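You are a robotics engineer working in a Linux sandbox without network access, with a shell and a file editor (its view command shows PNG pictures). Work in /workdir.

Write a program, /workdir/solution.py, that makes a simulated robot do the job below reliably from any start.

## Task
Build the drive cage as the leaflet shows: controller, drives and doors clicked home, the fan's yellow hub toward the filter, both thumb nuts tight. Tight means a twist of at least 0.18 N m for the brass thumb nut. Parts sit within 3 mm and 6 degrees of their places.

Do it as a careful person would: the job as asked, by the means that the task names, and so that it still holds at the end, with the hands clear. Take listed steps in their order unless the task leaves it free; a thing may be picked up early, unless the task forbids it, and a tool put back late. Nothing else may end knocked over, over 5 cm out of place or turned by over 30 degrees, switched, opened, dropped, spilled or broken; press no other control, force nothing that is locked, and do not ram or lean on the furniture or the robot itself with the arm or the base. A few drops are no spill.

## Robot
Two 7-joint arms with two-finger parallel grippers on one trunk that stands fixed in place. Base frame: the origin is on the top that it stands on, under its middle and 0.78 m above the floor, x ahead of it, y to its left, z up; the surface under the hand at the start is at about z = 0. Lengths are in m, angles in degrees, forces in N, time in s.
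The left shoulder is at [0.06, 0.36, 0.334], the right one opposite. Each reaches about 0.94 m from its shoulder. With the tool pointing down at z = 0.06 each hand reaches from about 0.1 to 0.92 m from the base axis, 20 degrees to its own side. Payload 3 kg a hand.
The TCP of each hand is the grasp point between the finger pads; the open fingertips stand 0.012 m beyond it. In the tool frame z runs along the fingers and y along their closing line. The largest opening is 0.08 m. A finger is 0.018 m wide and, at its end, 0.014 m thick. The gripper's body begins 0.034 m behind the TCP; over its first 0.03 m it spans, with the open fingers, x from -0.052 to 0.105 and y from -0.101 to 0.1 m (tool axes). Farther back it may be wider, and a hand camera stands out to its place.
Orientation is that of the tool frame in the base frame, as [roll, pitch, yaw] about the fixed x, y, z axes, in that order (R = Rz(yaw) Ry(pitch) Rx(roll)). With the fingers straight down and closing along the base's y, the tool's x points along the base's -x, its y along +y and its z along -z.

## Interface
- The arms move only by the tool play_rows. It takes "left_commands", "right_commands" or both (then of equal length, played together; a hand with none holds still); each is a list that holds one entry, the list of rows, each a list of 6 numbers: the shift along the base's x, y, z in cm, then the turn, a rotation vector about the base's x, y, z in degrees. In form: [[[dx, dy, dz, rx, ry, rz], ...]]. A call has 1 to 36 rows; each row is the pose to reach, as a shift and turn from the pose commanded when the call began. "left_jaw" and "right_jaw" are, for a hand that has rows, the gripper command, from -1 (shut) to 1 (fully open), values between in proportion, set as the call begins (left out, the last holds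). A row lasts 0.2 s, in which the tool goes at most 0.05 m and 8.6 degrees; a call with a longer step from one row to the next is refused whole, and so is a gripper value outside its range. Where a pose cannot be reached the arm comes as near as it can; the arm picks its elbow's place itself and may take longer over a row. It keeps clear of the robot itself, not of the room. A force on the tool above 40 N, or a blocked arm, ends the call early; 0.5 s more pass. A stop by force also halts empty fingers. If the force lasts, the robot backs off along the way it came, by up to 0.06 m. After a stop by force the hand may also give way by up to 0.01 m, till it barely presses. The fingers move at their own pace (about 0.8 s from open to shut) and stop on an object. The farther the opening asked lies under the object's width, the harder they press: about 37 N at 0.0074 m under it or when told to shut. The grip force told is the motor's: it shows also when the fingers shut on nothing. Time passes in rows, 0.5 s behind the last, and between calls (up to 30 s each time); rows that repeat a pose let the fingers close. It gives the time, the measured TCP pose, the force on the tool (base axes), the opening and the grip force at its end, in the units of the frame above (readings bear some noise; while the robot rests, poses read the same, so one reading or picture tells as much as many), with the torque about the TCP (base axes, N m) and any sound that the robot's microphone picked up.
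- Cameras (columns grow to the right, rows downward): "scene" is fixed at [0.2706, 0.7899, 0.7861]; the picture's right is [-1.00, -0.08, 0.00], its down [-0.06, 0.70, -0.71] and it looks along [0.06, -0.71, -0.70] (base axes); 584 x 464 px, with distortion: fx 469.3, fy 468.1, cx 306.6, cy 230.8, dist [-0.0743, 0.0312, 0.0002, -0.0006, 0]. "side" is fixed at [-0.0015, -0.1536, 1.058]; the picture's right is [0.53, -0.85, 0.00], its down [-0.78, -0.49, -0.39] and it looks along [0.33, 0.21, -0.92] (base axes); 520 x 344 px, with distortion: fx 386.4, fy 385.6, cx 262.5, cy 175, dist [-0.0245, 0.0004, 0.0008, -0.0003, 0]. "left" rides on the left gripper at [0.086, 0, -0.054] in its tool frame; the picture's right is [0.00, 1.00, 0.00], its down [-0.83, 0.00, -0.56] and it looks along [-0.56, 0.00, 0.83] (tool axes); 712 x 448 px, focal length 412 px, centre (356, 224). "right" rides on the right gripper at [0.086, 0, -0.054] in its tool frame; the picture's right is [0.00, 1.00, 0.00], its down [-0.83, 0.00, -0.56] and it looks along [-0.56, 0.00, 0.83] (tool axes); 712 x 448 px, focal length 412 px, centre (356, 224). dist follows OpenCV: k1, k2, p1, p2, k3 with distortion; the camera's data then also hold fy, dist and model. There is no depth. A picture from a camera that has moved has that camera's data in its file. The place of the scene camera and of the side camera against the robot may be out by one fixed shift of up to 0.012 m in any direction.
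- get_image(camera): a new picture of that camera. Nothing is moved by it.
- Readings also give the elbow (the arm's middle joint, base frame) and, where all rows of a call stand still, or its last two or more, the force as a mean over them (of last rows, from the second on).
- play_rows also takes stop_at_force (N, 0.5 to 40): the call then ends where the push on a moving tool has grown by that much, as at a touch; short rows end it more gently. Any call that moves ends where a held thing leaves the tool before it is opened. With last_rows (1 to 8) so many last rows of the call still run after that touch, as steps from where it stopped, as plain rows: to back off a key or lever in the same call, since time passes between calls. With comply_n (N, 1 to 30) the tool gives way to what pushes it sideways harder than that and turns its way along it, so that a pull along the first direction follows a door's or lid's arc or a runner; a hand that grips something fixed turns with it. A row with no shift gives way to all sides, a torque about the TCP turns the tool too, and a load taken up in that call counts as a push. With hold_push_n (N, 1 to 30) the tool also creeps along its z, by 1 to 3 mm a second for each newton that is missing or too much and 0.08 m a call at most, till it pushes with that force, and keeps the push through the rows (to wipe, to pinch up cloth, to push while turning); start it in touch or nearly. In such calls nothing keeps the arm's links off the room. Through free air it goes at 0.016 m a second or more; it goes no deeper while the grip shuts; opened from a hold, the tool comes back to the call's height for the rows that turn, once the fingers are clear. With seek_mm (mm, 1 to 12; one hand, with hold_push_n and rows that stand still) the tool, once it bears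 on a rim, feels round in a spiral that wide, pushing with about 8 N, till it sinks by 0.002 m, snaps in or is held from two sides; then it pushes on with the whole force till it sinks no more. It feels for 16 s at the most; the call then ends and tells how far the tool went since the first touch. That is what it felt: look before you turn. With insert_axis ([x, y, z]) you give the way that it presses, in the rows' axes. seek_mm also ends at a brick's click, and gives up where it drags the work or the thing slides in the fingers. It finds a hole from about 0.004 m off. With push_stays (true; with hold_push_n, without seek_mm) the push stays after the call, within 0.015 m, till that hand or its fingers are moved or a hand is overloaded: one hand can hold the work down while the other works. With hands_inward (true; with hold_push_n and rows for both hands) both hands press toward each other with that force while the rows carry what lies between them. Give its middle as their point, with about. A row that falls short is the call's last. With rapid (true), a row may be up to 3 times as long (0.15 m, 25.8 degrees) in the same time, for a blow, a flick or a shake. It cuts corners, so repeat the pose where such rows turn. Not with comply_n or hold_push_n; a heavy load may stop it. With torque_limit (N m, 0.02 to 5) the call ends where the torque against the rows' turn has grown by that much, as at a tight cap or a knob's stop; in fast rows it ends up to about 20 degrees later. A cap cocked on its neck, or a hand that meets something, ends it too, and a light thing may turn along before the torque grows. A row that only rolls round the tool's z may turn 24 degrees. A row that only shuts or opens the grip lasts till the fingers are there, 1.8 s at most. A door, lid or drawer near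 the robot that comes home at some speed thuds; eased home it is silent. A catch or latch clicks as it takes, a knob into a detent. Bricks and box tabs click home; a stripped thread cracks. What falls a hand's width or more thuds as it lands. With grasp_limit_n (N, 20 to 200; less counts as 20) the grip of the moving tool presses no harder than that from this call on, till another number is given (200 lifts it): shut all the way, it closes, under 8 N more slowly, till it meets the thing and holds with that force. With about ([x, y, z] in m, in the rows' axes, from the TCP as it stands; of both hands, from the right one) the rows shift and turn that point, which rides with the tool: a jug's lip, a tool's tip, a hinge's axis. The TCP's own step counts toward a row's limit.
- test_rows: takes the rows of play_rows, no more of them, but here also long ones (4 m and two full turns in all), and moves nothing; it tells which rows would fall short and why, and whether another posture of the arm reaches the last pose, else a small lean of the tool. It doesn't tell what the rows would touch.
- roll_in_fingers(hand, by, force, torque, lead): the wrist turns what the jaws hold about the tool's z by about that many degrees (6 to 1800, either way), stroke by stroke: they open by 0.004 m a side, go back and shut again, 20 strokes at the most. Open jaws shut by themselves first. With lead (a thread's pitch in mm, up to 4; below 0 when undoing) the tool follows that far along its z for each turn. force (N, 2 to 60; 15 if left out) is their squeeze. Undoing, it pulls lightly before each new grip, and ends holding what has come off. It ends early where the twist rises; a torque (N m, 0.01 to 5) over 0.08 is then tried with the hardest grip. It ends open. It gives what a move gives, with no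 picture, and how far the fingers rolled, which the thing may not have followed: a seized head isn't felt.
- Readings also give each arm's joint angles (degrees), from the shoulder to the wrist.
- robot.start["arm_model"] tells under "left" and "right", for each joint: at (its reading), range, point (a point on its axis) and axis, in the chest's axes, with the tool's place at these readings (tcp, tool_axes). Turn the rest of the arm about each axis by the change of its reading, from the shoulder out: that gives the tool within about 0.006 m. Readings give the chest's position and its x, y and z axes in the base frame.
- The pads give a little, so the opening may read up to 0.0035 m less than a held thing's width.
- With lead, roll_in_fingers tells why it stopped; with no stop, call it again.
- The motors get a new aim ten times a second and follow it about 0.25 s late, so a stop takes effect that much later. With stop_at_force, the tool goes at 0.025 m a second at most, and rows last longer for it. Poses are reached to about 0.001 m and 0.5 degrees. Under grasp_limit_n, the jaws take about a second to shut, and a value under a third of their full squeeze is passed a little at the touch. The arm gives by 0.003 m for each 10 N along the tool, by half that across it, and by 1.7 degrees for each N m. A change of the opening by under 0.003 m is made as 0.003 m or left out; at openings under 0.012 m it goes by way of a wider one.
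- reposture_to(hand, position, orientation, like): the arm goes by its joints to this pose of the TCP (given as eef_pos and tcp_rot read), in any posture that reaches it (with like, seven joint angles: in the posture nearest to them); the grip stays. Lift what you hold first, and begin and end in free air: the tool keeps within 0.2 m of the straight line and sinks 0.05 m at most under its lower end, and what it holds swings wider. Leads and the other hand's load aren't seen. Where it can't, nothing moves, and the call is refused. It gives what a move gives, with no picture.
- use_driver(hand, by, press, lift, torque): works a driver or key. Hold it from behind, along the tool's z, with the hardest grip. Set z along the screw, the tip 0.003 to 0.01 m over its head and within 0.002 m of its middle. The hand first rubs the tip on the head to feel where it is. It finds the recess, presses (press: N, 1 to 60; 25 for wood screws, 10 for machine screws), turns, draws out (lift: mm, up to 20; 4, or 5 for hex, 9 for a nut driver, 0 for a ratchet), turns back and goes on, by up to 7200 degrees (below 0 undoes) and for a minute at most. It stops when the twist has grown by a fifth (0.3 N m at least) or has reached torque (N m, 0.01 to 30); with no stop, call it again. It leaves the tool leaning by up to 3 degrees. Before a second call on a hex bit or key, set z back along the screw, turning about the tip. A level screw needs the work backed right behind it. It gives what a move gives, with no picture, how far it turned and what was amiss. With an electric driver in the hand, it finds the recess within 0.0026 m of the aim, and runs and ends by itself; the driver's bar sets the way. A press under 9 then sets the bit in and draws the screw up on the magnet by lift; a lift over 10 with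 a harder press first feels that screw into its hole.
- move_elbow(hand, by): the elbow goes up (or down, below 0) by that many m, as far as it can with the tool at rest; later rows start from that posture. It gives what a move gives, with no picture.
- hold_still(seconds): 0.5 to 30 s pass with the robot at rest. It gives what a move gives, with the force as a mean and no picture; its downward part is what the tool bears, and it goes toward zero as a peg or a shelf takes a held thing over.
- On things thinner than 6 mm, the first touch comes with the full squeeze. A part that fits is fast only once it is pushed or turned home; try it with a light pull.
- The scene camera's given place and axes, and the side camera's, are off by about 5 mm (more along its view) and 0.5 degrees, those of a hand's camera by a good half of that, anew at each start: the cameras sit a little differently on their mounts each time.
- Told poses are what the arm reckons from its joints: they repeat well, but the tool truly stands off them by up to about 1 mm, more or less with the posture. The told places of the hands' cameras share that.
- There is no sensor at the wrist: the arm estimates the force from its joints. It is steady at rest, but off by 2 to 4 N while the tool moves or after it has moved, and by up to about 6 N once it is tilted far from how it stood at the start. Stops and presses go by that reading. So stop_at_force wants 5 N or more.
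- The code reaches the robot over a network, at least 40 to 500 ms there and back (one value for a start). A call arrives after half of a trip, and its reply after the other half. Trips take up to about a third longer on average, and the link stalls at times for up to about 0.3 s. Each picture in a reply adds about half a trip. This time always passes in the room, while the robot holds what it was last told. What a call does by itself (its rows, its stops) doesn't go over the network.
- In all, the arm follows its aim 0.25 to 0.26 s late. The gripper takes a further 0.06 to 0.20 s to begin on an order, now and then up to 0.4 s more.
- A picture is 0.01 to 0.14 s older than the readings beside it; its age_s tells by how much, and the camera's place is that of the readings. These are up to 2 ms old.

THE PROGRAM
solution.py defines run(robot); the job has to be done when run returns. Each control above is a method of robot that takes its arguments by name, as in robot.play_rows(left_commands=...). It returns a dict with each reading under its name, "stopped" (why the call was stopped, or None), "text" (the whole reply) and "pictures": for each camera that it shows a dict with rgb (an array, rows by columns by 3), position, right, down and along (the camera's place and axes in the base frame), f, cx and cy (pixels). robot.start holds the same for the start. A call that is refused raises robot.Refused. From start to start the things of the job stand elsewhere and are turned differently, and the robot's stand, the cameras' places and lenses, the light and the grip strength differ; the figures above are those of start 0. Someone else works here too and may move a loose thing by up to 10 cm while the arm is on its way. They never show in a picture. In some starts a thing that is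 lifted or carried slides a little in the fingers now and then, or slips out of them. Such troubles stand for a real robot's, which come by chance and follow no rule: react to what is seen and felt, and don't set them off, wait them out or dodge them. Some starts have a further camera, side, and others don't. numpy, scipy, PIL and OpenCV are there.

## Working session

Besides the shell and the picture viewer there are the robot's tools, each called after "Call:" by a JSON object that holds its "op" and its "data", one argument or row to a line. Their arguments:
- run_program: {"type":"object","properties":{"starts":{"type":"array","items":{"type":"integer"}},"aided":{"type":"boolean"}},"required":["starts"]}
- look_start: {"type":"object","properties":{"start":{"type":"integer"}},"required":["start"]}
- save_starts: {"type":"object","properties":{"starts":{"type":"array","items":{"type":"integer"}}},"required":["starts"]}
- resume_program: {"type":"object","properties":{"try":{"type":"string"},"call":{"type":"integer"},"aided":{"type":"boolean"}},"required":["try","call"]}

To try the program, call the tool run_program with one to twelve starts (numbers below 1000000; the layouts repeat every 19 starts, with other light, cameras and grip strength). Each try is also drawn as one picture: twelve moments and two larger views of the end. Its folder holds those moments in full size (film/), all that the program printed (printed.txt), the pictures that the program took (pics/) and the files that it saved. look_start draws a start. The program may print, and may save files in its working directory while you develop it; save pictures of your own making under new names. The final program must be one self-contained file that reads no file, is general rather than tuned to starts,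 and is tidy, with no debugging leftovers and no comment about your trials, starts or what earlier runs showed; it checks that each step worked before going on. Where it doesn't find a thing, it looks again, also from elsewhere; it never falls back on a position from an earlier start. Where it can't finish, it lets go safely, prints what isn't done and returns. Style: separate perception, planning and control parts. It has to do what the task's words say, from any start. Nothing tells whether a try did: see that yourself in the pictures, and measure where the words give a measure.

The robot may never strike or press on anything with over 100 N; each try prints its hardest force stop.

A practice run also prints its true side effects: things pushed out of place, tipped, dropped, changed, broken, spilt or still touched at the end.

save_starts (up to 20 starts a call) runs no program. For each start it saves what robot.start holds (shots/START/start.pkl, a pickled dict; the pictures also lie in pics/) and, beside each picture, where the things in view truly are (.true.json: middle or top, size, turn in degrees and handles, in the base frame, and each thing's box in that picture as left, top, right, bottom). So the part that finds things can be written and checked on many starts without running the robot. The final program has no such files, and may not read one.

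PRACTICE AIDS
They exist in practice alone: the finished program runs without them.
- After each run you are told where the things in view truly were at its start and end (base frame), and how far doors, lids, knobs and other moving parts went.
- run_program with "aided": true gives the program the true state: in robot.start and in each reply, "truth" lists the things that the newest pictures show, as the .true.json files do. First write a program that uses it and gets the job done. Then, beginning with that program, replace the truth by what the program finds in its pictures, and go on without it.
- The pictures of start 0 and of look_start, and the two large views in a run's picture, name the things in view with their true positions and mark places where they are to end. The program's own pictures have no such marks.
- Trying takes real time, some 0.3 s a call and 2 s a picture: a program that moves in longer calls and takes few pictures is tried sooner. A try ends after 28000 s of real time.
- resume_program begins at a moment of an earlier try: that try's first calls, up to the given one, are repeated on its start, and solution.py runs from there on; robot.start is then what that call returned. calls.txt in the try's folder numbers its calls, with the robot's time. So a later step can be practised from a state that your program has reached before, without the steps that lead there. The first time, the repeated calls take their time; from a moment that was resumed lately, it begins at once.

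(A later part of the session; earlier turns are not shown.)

```bash
cd /workdir && ls && ls src dev && wc -l src/*.py && cat src/a_geometry.py
```

```text
dev
pics
runs
shots
solution.py
src
start0
v
dev:
ba.py
base.py
build.py
cal0.pkl
debug.py
ed.py
exp.py
lg.sh
lib.py
mkstates.py
mont.py
mount0.pkl
par.sh
resume.txt
rs.sh
sim.py
states
t_final.py
t_survey.py
tools.py
truth.py
why.py
x_survey.py

src:
a_geometry.py
b_shapes.py
c_edges.py
d_search.py
e_scene.py
e_view.py
f_kinematics.py
g_clearance.py
h_grasps.py
i_planner.py
j_motion.py
k_job.py
   273 src/a_geometry.py
   105 src/b_shapes.py
   226 src/c_edges.py
   219 src/d_search.py
   161 src/e_scene.py
   156 src/e_view.py
   108 src/f_kinematics.py
    64 src/g_clearance.py
   119 src/h_grasps.py
   401 src/i_planner.py
   217 src/j_motion.py
   433 src/k_job.py
  2482 total
"""Builds the drive cage: controller, drives, fan, filter, doors, lock bar and thumb nuts.

The file has four parts: geometry and the shapes of the parts, perception (the hand cameras and
model fitting), planning (kinematics, clearance, grasps) and control (motions and the job itself).
Lengths are in metres and angles in degrees, except that shapes are written in millimetres.
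"""
import copy
import functools
import heapq
import itertools

import cv2
import numpy as np
from scipy import ndimage
from scipy.spatial import ConvexHull
from scipy.spatial.transform import Rotation

MM = 1e-3
HANDS = ("left", "right")


# ======================================================================================
# Geometry
# ======================================================================================

def unit(v):
    v = np.asarray(v, float)
    return v / np.maximum(np.linalg.norm(v, axis=-1, keepdims=True), 1e-12)


def shift(x=0.0, y=0.0, z=0.0):
    T = np.eye(4)
    T[:3, 3] = x, y, z
    return T


def turn(axis, degrees):
    """The pose that turns about "x", "y" or "z"."""
    i, j = {"x": (1, 2), "y": (2, 0), "z": (0, 1)}[axis]
    c, s = np.cos(np.radians(degrees)), np.sin(np.radians(degrees))
    T = np.eye(4)
    T[i, i], T[i, j], T[j, i], T[j, j] = c, -s, s, c
    return T


def frame(position, rotation):
    T = np.eye(4)
    T[:3, :3], T[:3, 3] = rotation, position
    return T


def inverse(T):
    return frame(-T[:3, :3].T @ T[:3, 3], T[:3, :3].T)


def carry(T, points):
    return np.asarray(points) @ T[:3, :3].T + T[:3, 3]


def twist(step):
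    """The pose for a shift and a rotation vector (radians)."""
    return frame(step[:3], cv2.Rodrigues(np.array(step[3:6], float))[0])


def rotation_vector(R):
    return Rotation.from_matrix(R).as_rotvec()


def gap_between(A, B):
    """How far two poses are apart: metres and degrees."""
    cosine = (np.trace(A[:3, :3].T @ B[:3, :3]) - 1) / 2
    return np.linalg.norm(A[:3, 3] - B[:3, 3]), np.degrees(np.arccos(np.clip(cosine, -1, 1)))


def blend(A, B, shares):
    """Poses on the straight way from A to B."""
    spin = rotation_vector(B[:3, :3] @ A[:3, :3].T)
    return [frame(A[:3, 3] + s * (B[:3, 3] - A[:3, 3]), cv2.Rodrigues(s * spin)[0] @ A[:3, :3])
            for s in shares]


def swivelled(T, degrees, about=None):
    """A pose turned about the vertical through a point, or through its own origin."""
    pivot = shift(*(T[:3, 3] if about is None else about))
    return pivot @ turn("z", degrees) @ inverse(pivot) @ T


def tilt_of(T):
    return np.degrees(np.arccos(np.clip(T[2, 2], -1, 1)))


def heading(T):
    return np.degrees(np.arctan2(T[1, 0], T[0, 0]))


class Solid:
    """A convex body of one colour. `bevel` is the radius of its edges; `plain` edges are not fitted."""

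    def __init__(self, corners_mm, colour, bevel=0.0, plain=False):
        self.corners = np.array(corners_mm, float) * MM
        self.colour, self.bevel, self.plain = colour, bevel * MM, plain
        hull = ConvexHull(self.corners)
        planes = np.unique(np.round(hull.equations, 7) + 0.0, axis=0)
        self.normals, self.offsets = planes[:, :3], -planes[:, 3]
        self.centre = (self.corners.min(0) + self.corners.max(0)) / 2
        self.radius = np.linalg.norm(self.corners - self.centre, axis=1).max()
        on = np.abs(self.corners @ self.normals.T - self.offsets) < 1e-6
        self.edges = []
        for a, b in itertools.combinations(range(len(planes)), 2):
            ends = self.corners[on[:, a] & on[:, b]]
            if len(ends) == 2:
                self.edges.append((ends[0], ends[1], a, b))


def box(xs, ys, zs, colour, **more):
    return Solid(list(itertools.product(xs, ys, zs)), colour, **more)


def prism(outline, axis, span, colour, **more):
    """An outline in the two other axes, drawn out along axis 0, 1 or 2."""
    return Solid([np.insert(np.array(p, float), axis, w) for p in outline for w in span], colour, **more)


def disc(centre, radius, axis, span, colour, sides=16, **more):
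    angles = np.arange(sides) * 2 * np.pi / sides
    reach = radius * 2 / (1 + np.cos(np.pi / sides))
    return prism(np.array(centre) + reach * np.c_[np.cos(angles), np.sin(angles)], axis, span, colour, **more)


def pm(half):
    return -half, half


def clipped(a, b, corner):
    """The outline of a rectangle with half sides a and b and cut corners."""
    return [(s * (a - c), t * (b - corner + c)) for s in (-1, 1) for t in (-1, 1) for c in (0, corner)]


class Shape:
    """A rigid thing made of solids, with points along its edges for fitting it to pictures."""

    def __init__(self, solids, spacing=1.5):
        self.solids = solids
        self.corners = np.vstack([s.corners for s in solids])
        self.centre = (self.corners.min(0) + self.corners.max(0)) / 2
        self.radius = np.linalg.norm(self.corners - self.centre, axis=1).max()
        rows = []
        for index, solid in enumerate(solids):
            for start, end, a, b in ([] if solid.plain else solid.edges):
                length = np.linalg.norm(end - start)
                usable = length - 2 * solid.bevel
                if usable < 0.6 * MM:
                    continue
                count = max(1, int(usable / (spacing * MM)))
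                for share in (solid.bevel + usable * (np.arange(count) + 0.5) / count) / length:
                    rows.append(np.r_[start + share * (end - start), (end - start) / length,
                                      solid.normals[a], solid.normals[b], solid.bevel, index, a, b])
        rows = np.array(rows).reshape(-1, 16)
        self.points, self.tangents = rows[:, 0:3], rows[:, 3:6]
        self.side_a, self.side_b = rows[:, 6:9], rows[:, 9:12]
        self.bevels, self.owners, self.faces = rows[:, 12], rows[:, 13].astype(int), rows[:, 14:].astype(int)

    def cast(self, origin, rays):
        """For unit rays from one point: distance, solid (-1 for none) and normal of the first hit."""
        depth, which, normal = np.full(len(rays), np.inf), np.full(len(rays), -1), np.zeros((len(rays), 3))
        for index, solid in enumerate(self.solids):
            to_centre = solid.centre - origin
            near = np.flatnonzero(to_centre @ to_centre - (rays @ to_centre) ** 2 <= solid.radius ** 2)
            if not len(near):
                continue
            slope = rays[near] @ solid.normals.T
            slope[slope == 0] = 1e-12
            reach = (solid.offsets - solid.normals @ origin) / slope
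            entries = np.where(slope < 0, reach, -np.inf)
            face, entry = entries.argmax(1), entries.max(1)
            hit = (entry < np.where(slope > 0, reach, np.inf).min(1)) & (entry > 0) & (entry < depth[near])
            depth[near[hit]], which[near[hit]], normal[near[hit]] = entry[hit], index, solid.normals[face[hit]]
        return depth, which, normal


class Boxes:
    """A set of rounded boxes. Each has a core (its centre, its axes as columns, its half sides) and a skin."""

    def __init__(self, centres, axes, halves, skins):
        self.centres, self.axes = centres.reshape(-1, 3), axes.reshape(-1, 3, 3)
        self.halves, self.skins = halves.reshape(-1, 3), skins

    def __len__(self):
        return len(self.skins)

    def __add__(self, other):
        return Boxes(np.concatenate([self.centres, other.centres]), np.concatenate([self.axes, other.axes]),
                     np.concatenate([self.halves, other.halves]), np.concatenate([self.skins, other.skins]))

    @classmethod
    def spanning(cls, *spans_mm, rounding=0.0):
        """Upright boxes, each given by its three ranges, with edges of that radius."""
        spans = np.array(spans_mm, float).reshape(-1, 3, 2) * MM
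        return cls(spans.mean(2), np.tile(np.eye(3), (len(spans), 1, 1)), np.ptp(spans, axis=2) / 2 - rounding * MM,
                   np.full(len(spans), rounding * MM))

    @classmethod
    def dots(cls, points):
        return cls.spanning(*np.stack([points, points], -1) / MM)

    @classmethod
    def around(cls, shape):
        return cls.spanning(*[np.c_[s.corners.min(0), s.corners.max(0)] / MM for s in shape.solids])

    def grown(self, margin_mm):
        return Boxes(self.centres, self.axes, self.halves, self.skins + margin_mm * MM)

    def pick(self, which):
        return Boxes(self.centres[which], self.axes[which], self.halves[which], self.skins[which])

    def at(self, poses):
        """The set placed at one pose, or one copy at each of many."""
        poses = np.reshape(poses, (-1, 4, 4))
        centres = np.einsum("nab,mb->nma", poses[:, :3, :3], self.centres) + poses[:, None, :3, 3]
        return Boxes(centres, poses[:, None, :3, :3] @ self.axes, np.tile(self.halves, (len(poses), 1)),
                     np.tile(self.skins, len(poses)))

    def corners(self):
        signs, outer = np.array(list(itertools.product((-1, 1), repeat=3))), self.halves + self.skins[:, None]
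        return self.centres[:, None] + (signs * outer[:, None]) @ self.axes.transpose(0, 2, 1)

    def bounds(self):
        """The lowest and the highest x, y and z of each box."""
        reach = np.einsum("nab,nb->na", np.abs(self.axes), self.halves) + self.skins[:, None]
        return self.centres - reach, self.centres + reach

    def bottom(self):
        return self.bounds()[0][:, 2].min()

    def nearest(self, points):
        """For each box the point of its core that is nearest to its own one of the points."""
        local = np.clip(np.einsum("na,nab->nb", points - self.centres, self.axes), -self.halves, self.halves)
        return self.centres + np.einsum("nab,nb->na", self.axes, local)

    def clearances(self, other, far=0.03):
        """For each box the gap to the nearest of `other`: at most `far`, and below zero where they overlap."""
        (low, high), (other_low, other_high) = self.bounds(), other.bounds()
        close = np.ones((len(self), len(other)), bool)
        for axis in range(3):
            close &= (low[:, axis, None] - far < other_high[:, axis]) & (high[:, axis, None] + far > other_low[:, axis])
        pairs, result = np.argwhere(close), np.full(len(self), far, float)
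        for first in range(0, len(pairs), 5000):
            i, j = pairs[first:first + 5000].T
            np.minimum.at(result, i, self.pick(i).gaps_to(other.pick(j)))
        return result

    def gaps_to(self, other):
        """The gap between each box and its own one of the other set, by separating axes."""
        own = self.centres
        for _ in range(3):
            across = other.nearest(own)
            own = self.nearest(across)
        a, b = self.axes.transpose(0, 2, 1), other.axes.transpose(0, 2, 1)
        normals = unit(np.concatenate([a, b, np.cross(a[:, :, None], b[:, None]).reshape(-1, 9, 3),
                                       (across - own)[:, None]], 1))
        gaps = (np.abs(normals @ (other.centres - self.centres)[..., None])
                - np.abs(normals @ self.axes) @ self.halves[..., None]
                - np.abs(normals @ other.axes) @ other.halves[..., None])[..., 0]
        return np.where(np.sum(normals ** 2, 2) > 0.5, gaps, -1).max(1) - self.skins - other.skins

    def clearance(self, other, far=0.03):
        return self.clearances(other, far).min(initial=far)

    def clears(self, other, margin=0.0):
        return self.clearance(other, far=max(margin, 0.0) + 1e-6) > margin


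NO_BOXES = Boxes.spanning()
```

```bash
cd /workdir && cat src/b_shapes.py src/c_edges.py
```

```text
# --- The shapes. The cage's x runs from the controller to the filter, its y to the studs' side and
# --- its z up from the table. Each part has the cage's axes when it is in place.

COLOURS = {  # as an upward face looks where the table shows as TABLE_GREY
    "black": (42, 41, 42), "slate": (58, 58, 61), "green": (54, 138, 68), "red": (120, 38, 34),
    "yellow": (170, 145, 28), "white": (180, 175, 165), "blue": (42, 85, 154), "orange": (180, 86, 42),
    "brass": (120, 95, 35), "steel": (111, 116, 128), "silver": (150, 150, 152), "grey": (128, 128, 130),
    "tan": (100, 92, 75), "shade": (19, 24, 21), "finger": (200, 205, 210), "paper": (200, 188, 172),
}
TABLE_GREY = 102.0
RIM, POST_TOP, STUD_TOP = 128.0, 135.8, 156.0
STUDS = ((-100.0, 22.0), (100.0, 22.0))
BAYS = (-50.0, -26.0, -2.0, 22.0)
GUIDES = [(-76.0, 2.2, "red")] + [(x, 7.6, "green") for x in BAYS] + [(52.0, 15.6, "yellow"), (80.0, 5.6, "white")]


def cage_shape():
    solids = [box(pm(104), pm(38), (10, 18), "shade", plain=True), box(pm(124), pm(52), (0, 10), "tan", plain=True)]
    for s in (-1, 1):
        solids += [box(pm(106), (38 * s, 40 * s), (10, RIM - 1.7), "steel"),
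                   box((104 * s, 106 * s), pm(38), (10, RIM - 1.7), "steel"),
                   prism([(35.4 * s, 122), (35.4 * s, 126), (37.4 * s, RIM), (40.1 * s, RIM), (40.1 * s, 126.5),
                          (38 * s, 122)], 0, pm(94), "black"),
                   box(pm(94), (37.8 * s, 38 * s), (18, 122), "shade", plain=True)]
        for (x, width, colour), t in itertools.product(GUIDES, (-1, 1)):
            inner, outer = x + t * width / 2, x + t * (width / 2 + 3.2)
            solids.append(prism([(inner, 18), (inner, RIM - 2.4), (inner + 2.2 * t, RIM - 0.1), (outer, RIM - 1.1),
                                 (outer, 18)], 1, (30.8 * s, 35.6 * s), colour))
    for x, y in STUDS:
        solids += [box((x - 6.5, x + 6.5), (y - 9, y + 9), (105, POST_TOP), "steel", bevel=0.8),
                   disc((x, y), 3, 2, (POST_TOP, STUD_TOP), "silver", sides=8, plain=True)]
    return Shape(solids, spacing=2.5)


def fingers_shape(gap):
    """Both fingers in the tool frame at an opening."""
    solids = []
    for s in (-1, 1):
        face = gap / MM / 2
        solids += [box(pm(9.2), (s * (face + 2.5), s * (face + 9.1)), (-3, 8.9), "black"),
                   box(pm(9.2), (s * face, s * (face + 2.5)), (-3, 8.9), "black", plain=True),
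                   box(pm(9.2), (s * face, s * (face + 9.1)), (-7, -3), "black", plain=True),
                   box(pm(9.2), (s * (face + 9.1), s * (face + 13.7)), (-7, 8.9), "finger", plain=True),
                   prism([(s * (face + 7), -6.5), (s * (face + 14), -6.5), (s * (face + 26), -24),
                          (s * (face + 26), -36), (s * (face + 16), -36), (s * (face + 16), -22)],
                         0, pm(10.5), "finger", plain=True)]
    return Shape(solids, spacing=1.0)


def rest_shape(half_length, half_width, height, *holders):
    """A plate with holders, each given by its x and y ranges."""
    return Shape([box(pm(half_length), pm(half_width), (0, 8), "grey")]
                 + [box(xs, ys, (8, height), "grey", plain=True) for xs, ys in holders], spacing=4)


CAGE = cage_shape()
SHAPES = {
    "cage": CAGE,
    "leaflet": Shape([prism([(-93, 0), (-90, 0), (53, 265), (50, 265)], 0, pm(210), "paper")], spacing=10),
    "drive rest": rest_shape(98, 50, 28, *[((x - 7, x + 7), pm(39)) for x in (-78, -43, -12, 18, 48, 78)]),
    "fan rest": rest_shape(105, 50, 20, ((66, 88), pm(39)), *[((x - 6.5, x + 6.5), pm(39)) for x in (-79, -43, -7, 29)]),
    "bar rest": rest_shape(120, 40, 15, *[((x - 4, x + 4), (7, 33)) for x in pm(61)]),
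    "controller": Shape([box((-4, -2.4), pm(35), pm(55), "red"),
                         box((-2.4, 4), pm(19.5), (3, 52.5), "slate", plain=True)]),
    "drive": Shape([box(pm(3.5), pm(35), pm(50), "slate", bevel=1.0),
                    box(pm(3.6), (-30, -14), (-46, 50.05), "green")]),
    "fan": Shape([prism(clipped(35, 35, 1.8), 0, pm(7.5), "slate", bevel=0.3),
                  disc((0, 0), 12.9, 0, (7, 7.55), "yellow")]),
    "filter": Shape([box(pm(2.5), pm(34), (-64, 45.8), "white", bevel=0.5),
                     box(pm(2.5), (-29, -5), (45.8, 64.5), "white", bevel=0.8),
                     box(pm(2.55), pm(29), (-6, 40), "slate", plain=True),
                     box(pm(2.55), pm(29), (-58, -12), "slate", plain=True)]),
    "door": Shape([box(pm(11), pm(40), (-8.7, -0.9), "black", bevel=1.0),
                   box(pm(3.5), pm(34.7), (-14.5, -8.7), "black"),
                   box(pm(4), (-34.3, -2.3), (-0.9, 14.4), "blue", bevel=1.0)]),
    "bar": Shape([prism(clipped(110, 9, 1.2), 2, pm(4), "orange", bevel=0.3)]
                 + [disc((x, 0), 3.4, 2, pm(4.02), "shade", sides=12) for x in pm(100)]),
    "nut": Shape([disc((0, 0), 12.8, 2, (-2.5, 6.5), "brass", sides=20),
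                  disc((0, 0), 6, 2, (-6.5, -2.5), "brass", sides=12, plain=True),
                  disc((0, 0), 3.3, 2, (6, 6.52), "shade", sides=12)]),
}
RESTS = {"controller": ("drive rest", (42, 0)), "fan": ("fan rest", (-77, 0)), "bar": ("bar rest", (0, -20))}


class Place:
    """Where a part belongs in the cage's frame. It meets the cage at the height `mouth`, and may be let go
    up to `drop` above its place; `symmetries` are turns that leave it the same."""

    def __init__(self, kind, position, mouth, drop, clicks=False, symmetries=(np.eye(4),)):
        self.kind, self.pose, self.clicks, self.symmetries = kind, shift(*np.array(position) * MM), clicks, symmetries
        self.entry = mouth * MM - SHAPES[kind].corners[:, 2].min() - self.pose[2, 3]
        self.drop = drop * MM


def leaflet_places():
    """All places in the leaflet's order."""
    return ([Place("controller", (-72.8, 0, 75), RIM, 80, clicks=True)]
            + [Place("drive", (x, 0, 70), RIM, 80, clicks=True) for x in BAYS]
            + [Place("fan", (52, 0, 97), RIM, 40), Place("filter", (80, 0, 84), RIM, 80)]
            + [Place("door", (x, 0, 136.7), RIM, 0, clicks=True) for x in BAYS]
            + [Place("bar", (0, STUDS[0][1], POST_TOP + 4), STUD_TOP, 9, symmetries=(np.eye(4), turn("z", 180)))]
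            + [Place("nut", (x, y, POST_TOP + 14.5), STUD_TOP, 6, symmetries=[turn("z", a) for a in range(0, 360, 30)])
               for x, y in STUDS])


# ======================================================================================
# Perception
# ======================================================================================

def table_colour(rgb):
    """The raw colour of the grey that fills most of a picture."""
    pixels = np.asarray(rgb, float)[::4, ::4].reshape(-1, 3)
    level = pixels.mean(1)
    neutral = pixels[(np.ptp(pixels, axis=1) < 0.3 * level) & (level > 0.6 * np.median(level))]
    return np.median(neutral if len(neutral) > 200 else pixels, axis=0)


class Picture:
    """A hand camera's picture, with the pose and opening of the hand that took it. `hands` are the bodies
    (shape, pose) of both hands at that time, and `robot` the corners of all boxes of the robot that hide the view."""

    def __init__(self, data, hand, tool, gap, hands=(), robot=()):
        self.hand, self.tool, self.gap, self.hands, self.robot = hand, tool, gap, list(hands), list(robot)
        self.focal, self.centre = data["f"], np.array([data["cx"], data["cy"]]) - 0.5
        self.rgb = cv2.GaussianBlur(np.asarray(data["rgb"], np.float32), (0, 0), 0.6)
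        self.size = np.array(self.rgb.shape[1::-1])

    def balance(self, grey):
        """Makes `grey`, the table's colour in this camera, show as TABLE_GREY, and evens out the arms' shadows."""
        rgb = self.rgb * np.float32(TABLE_GREY / grey)
        small = cv2.resize(rgb, None, fx=1 / 8, fy=1 / 8, interpolation=cv2.INTER_AREA)
        level = small.mean(2)
        plain = ((np.ptp(small, axis=2) < 0.12 * level) & (level > 55) & (level < 165)).astype(np.float32)
        light, share = (cv2.GaussianBlur(w, (0, 0), 5) + 0.05 for w in (plain * level / TABLE_GREY, plain))
        self.rgb = rgb / cv2.resize(light / share, rgb.shape[1::-1])[..., None]

    def project(self, points):
        """Pixels of points in the camera's frame."""
        return self.focal * points[..., :2] / np.maximum(points[..., 2:], 1e-4) + self.centre

    def rays(self, pixels):
        flat = (np.asarray(pixels, float) - self.centre) / self.focal
        return unit(np.concatenate([flat, np.ones(flat.shape[:-1] + (1,))], -1))

    def shows(self, pixels, border=0):
        return np.all((pixels >= border) & (pixels <= self.size - 1 - border), axis=-1)


class Sight:
    """A picture with its camera's pose, the way up and the other bodies (shape, pose), all in one frame."""

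    def __init__(self, picture, camera, others=(), up=(0.0, 0.0, 1.0)):
        self.picture, self.camera, self.others, self.up = picture, camera, list(others), np.array(up)

    def render(self, bodies, pixels):
        """Distance, body, solid and expected colour at each pixel; what hits no body shows the table."""
        rays = self.picture.rays(pixels) @ self.camera[:3, :3].T
        depth, body, solid = np.full(len(rays), np.inf), np.full(len(rays), -1), np.full(len(rays), -1)
        colour = np.full((len(rays), 3), TABLE_GREY)
        for index, (shape, pose) in enumerate(bodies):
            origin, local = carry(inverse(pose), self.camera[:3, 3]), rays @ pose[:3, :3]
            to_centre = shape.centre - origin
            near = np.flatnonzero(to_centre @ to_centre - np.maximum(local @ to_centre, 0) ** 2 <= shape.radius ** 2)
            if not len(near):
                continue
            distance, which, normal = shape.cast(origin, local[near])
            hit = distance < depth[near]
            upward = normal[hit] @ (self.up @ pose[:3, :3])
            palette = np.array([COLOURS[s.colour] for s in shape.solids], float)
            colour[near[hit]] = palette[which[hit]] * (0.5 + 0.5 * np.clip(upward, -0.2, 1))[:, None]
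            depth[near[hit]], body[near[hit]], solid[near[hit]] = distance[hit], index, which[hit]
        return depth, body, solid, colour


class Outline:
    """The edges of a shape that should show in a sight, each with the step in colour to look for."""

    LEAST_STEP = 26.0

    def __init__(self, shape, pose, sight):
        self.sight = sight
        picture, to_camera = sight.picture, inverse(sight.camera) @ pose
        eye = inverse(to_camera)[:3, 3]
        view = unit(shape.points - eye)
        facing_a, facing_b = (np.sum(side * view, 1) < 0 for side in (shape.side_a, shape.side_b))
        outward = unit(np.cross(shape.tangents, view))
        outward *= np.sign(np.sum(outward * (shape.side_a + shape.side_b), 1))[:, None]
        rounding = shape.bevels[:, None] * (outward - shape.side_a - shape.side_b)
        contour = facing_a != facing_b
        points = shape.points + np.where(contour[:, None], rounding, 0)
        local = carry(to_camera, points)
        ids = np.flatnonzero((contour | (facing_a & facing_b & (shape.bevels < 0.4 * MM))) & (local[:, 2] > 0.02)
                             & (np.abs(np.sum(view * shape.tangents, 1)) < 0.97)
                             & picture.shows(picture.project(local), 4))
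        sharp = carry(to_camera, shape.points[ids])
        pixels = picture.project(sharp)
        along = unit(picture.project(sharp + 1e-4 * shape.tangents[ids] @ to_camera[:3, :3].T) - pixels)
        across = along[:, ::-1] * [1, -1]
        depth, body, solid, colour = (
            a.reshape((4, len(ids)) + a.shape[1:]) for a in sight.render(
                [(shape, pose)] + sight.others, np.vstack([pixels + k * across for k in (-1.6, -0.05, 0.05, 1.6)])))
        distance = np.linalg.norm(sharp, axis=1)
        own = (body == 0) & (solid == shape.owners[ids]) & (np.abs(depth - distance) < 2 * MM)
        hidden = ((body != 0) & (depth < distance - 2 * MM)).any(0)
        step = colour[3] - colour[0]
        strength = np.linalg.norm(step, axis=1)
        keep = (own[1] | own[2]) & ~hidden & (strength > self.LEAST_STEP) & (
            np.sum((colour[2] - colour[1]) * step, 1) > 0.5 * strength ** 2)
        self.ids, self.points, self.across = ids[keep], points[ids[keep]], across[keep]
        self.direction, self.strength = unit(step[keep]).astype(np.float32), strength[keep]
        self.colours = np.array([s.colour for s in shape.solids])[shape.owners[self.ids]]
        edges = shape.owners[self.ids] * 10000 + shape.faces[self.ids] @ [100, 1]
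        _, edge, counts = np.unique(edges, return_inverse=True, return_counts=True)
        self.share = 1 / np.maximum(1, counts[edge] / 4)  # points of one edge share its errors
        self.found = self.weight = None

    def pixels(self, pose):
        return self.sight.picture.project(carry(inverse(self.sight.camera) @ pose, self.points))

    def search(self, pose, radius):
        """Finds each edge point in the picture, within `radius` pixels across the edge."""
        pixels = self.pixels(pose)
        self.found, self.weight = pixels, np.zeros(len(pixels))
        if not len(pixels):
            return
        offsets = np.arange(-radius - 1.5, radius + 1.51, 0.5)
        line = pixels[:, None] + offsets[:, None] * self.across[:, None]
        profile = 0
        for k in (-1.5, 0, 1.5):
            at = (line + k * self.across[:, None, ::-1] * [1, -1]).astype(np.float32)
            profile = profile + cv2.remap(self.sight.picture.rgb, at[..., 0], at[..., 1], cv2.INTER_CUBIC,
                                          borderMode=cv2.BORDER_REPLICATE) / 3
        level = np.einsum("nsc,nc->ns", profile, self.direction)
        slope = level[:, 4:] - level[:, :-4]
        left, middle, right = slope[:, :-2], slope[:, 1:-1], slope[:, 2:]
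        places = offsets[3:-3]
        merit = np.minimum(middle / self.strength[:, None], 0.6) * np.exp(-0.5 * (places / radius) ** 2)
        merit[(middle < left) | (middle <= right) | (middle < 7)] = 0
        rows, best = np.arange(len(pixels)), merit.argmax(1)
        a, b, c = left[rows, best], middle[rows, best], right[rows, best]
        offset = places[best] + 0.25 * np.clip((c - a) / np.maximum(2 * b - a - c, 1e-6), -1, 1)
        self.found = pixels + offset[:, None] * self.across
        self.weight = np.where(merit[rows, best] > 0, np.clip(b / 30, 0, 1) ** 2, 0)

    def misses(self, pose):
        return np.sum((self.found - self.pixels(pose)) * self.across, 1)

    def equations(self, pose, scale):
        """Misses in pixels, their robust weights, the points, and how a shift of a point changes its miss."""
        world, camera = carry(pose, self.points), self.sight.camera
        local = carry(inverse(camera), world)
        depth = np.maximum(local[:, 2:], 1e-3)
        pull = np.c_[self.across, -np.sum(self.across * local[:, :2], 1) / depth[:, 0]] * self.sight.picture.focal / depth
        miss = self.misses(pose)
        weight = self.weight * self.share / (1 + (miss / scale) ** 2) ** 2 / max(0.5, scale / 2) ** 2
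        return miss, weight, world, pull @ camera[:3, :3].T

    def matched(self, pose, within=1.2):
        return (self.weight > 0) & (np.abs(self.misses(pose)) < within)


class Fit:
    """A fitted pose, the number of edge points that the pictures bear out, and their share: each colour counts."""

    def __init__(self, pose, outlines):
        self.pose, self.outlines = pose, outlines
        matched = np.concatenate([o.matched(pose) for o in outlines])
        colours = np.concatenate([o.colours for o in outlines])
        weights = np.minimum(1, np.concatenate([o.strength for o in outlines]) / 80) ** 2
        totals = np.array([(weights * (colours == c)).sum() for c in np.unique(colours)])
        shares = np.array([(weights * matched * (colours == c)).sum() for c in np.unique(colours)]) / totals
        self.count = int(matched.sum())
        self.support = float(np.average(shares, weights=np.sqrt(totals))) if len(totals) else 0.0


def fit_pose(shape, pose, sights, slack, radii=(6, 3, 2), axes=np.eye(3)):
    """Fits a pose to the sights' edges. `slack` is how far it may be off: three shifts in mm and three turns
    in degrees, along `axes`."""
    prior, both = pose, np.kron(np.eye(2), axes)
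    stiffness = both @ np.diag(1 / np.r_[np.array(slack[:3]) * MM, np.radians(slack[3:])] ** 2) @ both.T
    outlines = []
    for radius in radii:
        outlines = [Outline(shape, pose, sight) for sight in sights]
        for outline in outlines:
            outline.search(pose, radius)
        for scale in (radius, radius / 2, radius / 2, radius / 2.5):
            information = stiffness.copy()
            drive = stiffness @ np.r_[prior[:3, 3] - pose[:3, 3], rotation_vector(prior[:3, :3] @ pose[:3, :3].T)]
            for outline in outlines:
                miss, weight, world, pull = outline.equations(pose, scale)
                rows = np.c_[pull, np.cross(world - pose[:3, 3], pull)]
                information += rows.T @ (rows * weight[:, None])
                drive += rows.T @ (miss * weight)
            step = np.linalg.solve(information, drive)
            pose = frame(pose[:3, 3] + step[:3], twist(step)[:3, :3] @ pose[:3, :3])
    return Fit(pose, outlines)


def fit_mount(mount, told, fingers, sights=(), cage=np.eye(4), radii=(5, 3, 2, 2)):
    """Fits where a camera sits on its hand, from a picture of the fingers and from sights of the cage.
    Returns the mount and the cage's pose."""
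    stiffness = np.diag(1 / np.r_[[4 * MM] * 3, np.radians([0.4] * 3), [0.1, 0.1, 1.0 * MM],
                                  np.radians([0.15, 0.15, 30])] ** 2)
    level = shift(*cage[:2, 3]) @ turn("z", heading(cage))
    for radius in radii:
        own = Outline(fingers_shape(fingers.gap), np.eye(4), Sight(fingers, mount, up=(0, 0, -1)))
        views = [Outline(CAGE, cage, Sight(s.picture, s.picture.tool @ mount, s.others)) for s in sights]
        for outline in [own] + views:
            outline.search(np.eye(4) if outline is own else cage, radius)
        for scale in (radius, radius / 2, radius / 2, radius / 2.5):
            information = stiffness.copy()
            drive = stiffness @ np.concatenate([
                np.r_[a[:3, 3] - b[:3, 3], rotation_vector(a[:3, :3] @ b[:3, :3].T)]
                for a, b in ((told, mount), (level, cage))])
            for outline in [own] + views:
                on_cage = outline is not own
                tool = outline.sight.picture.tool if on_cage else np.eye(4)
                outline.sight.camera = tool @ mount
                miss, weight, world, pull = outline.equations(cage if on_cage else np.eye(4), scale)
                lever = np.cross(world - outline.sight.camera[:3, 3], pull)
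                rows = np.c_[-pull @ tool[:3, :3], -lever @ tool[:3, :3],
                             on_cage * np.c_[pull, np.cross(world - cage[:3, 3], pull)]]
                weight = weight * (0.03 if on_cage else 1.0)  # the arm's own errors enter the cage's views
                information += rows.T @ (rows * weight[:, None])
                drive += rows.T @ (miss * weight)
            step = np.linalg.solve(information, drive)
            mount, cage = (frame(T[:3, 3] + s[:3], twist(s)[:3, :3] @ T[:3, :3])
                           for T, s in ((mount, step[:6]), (cage, step[6:])))
    return mount, cage
```

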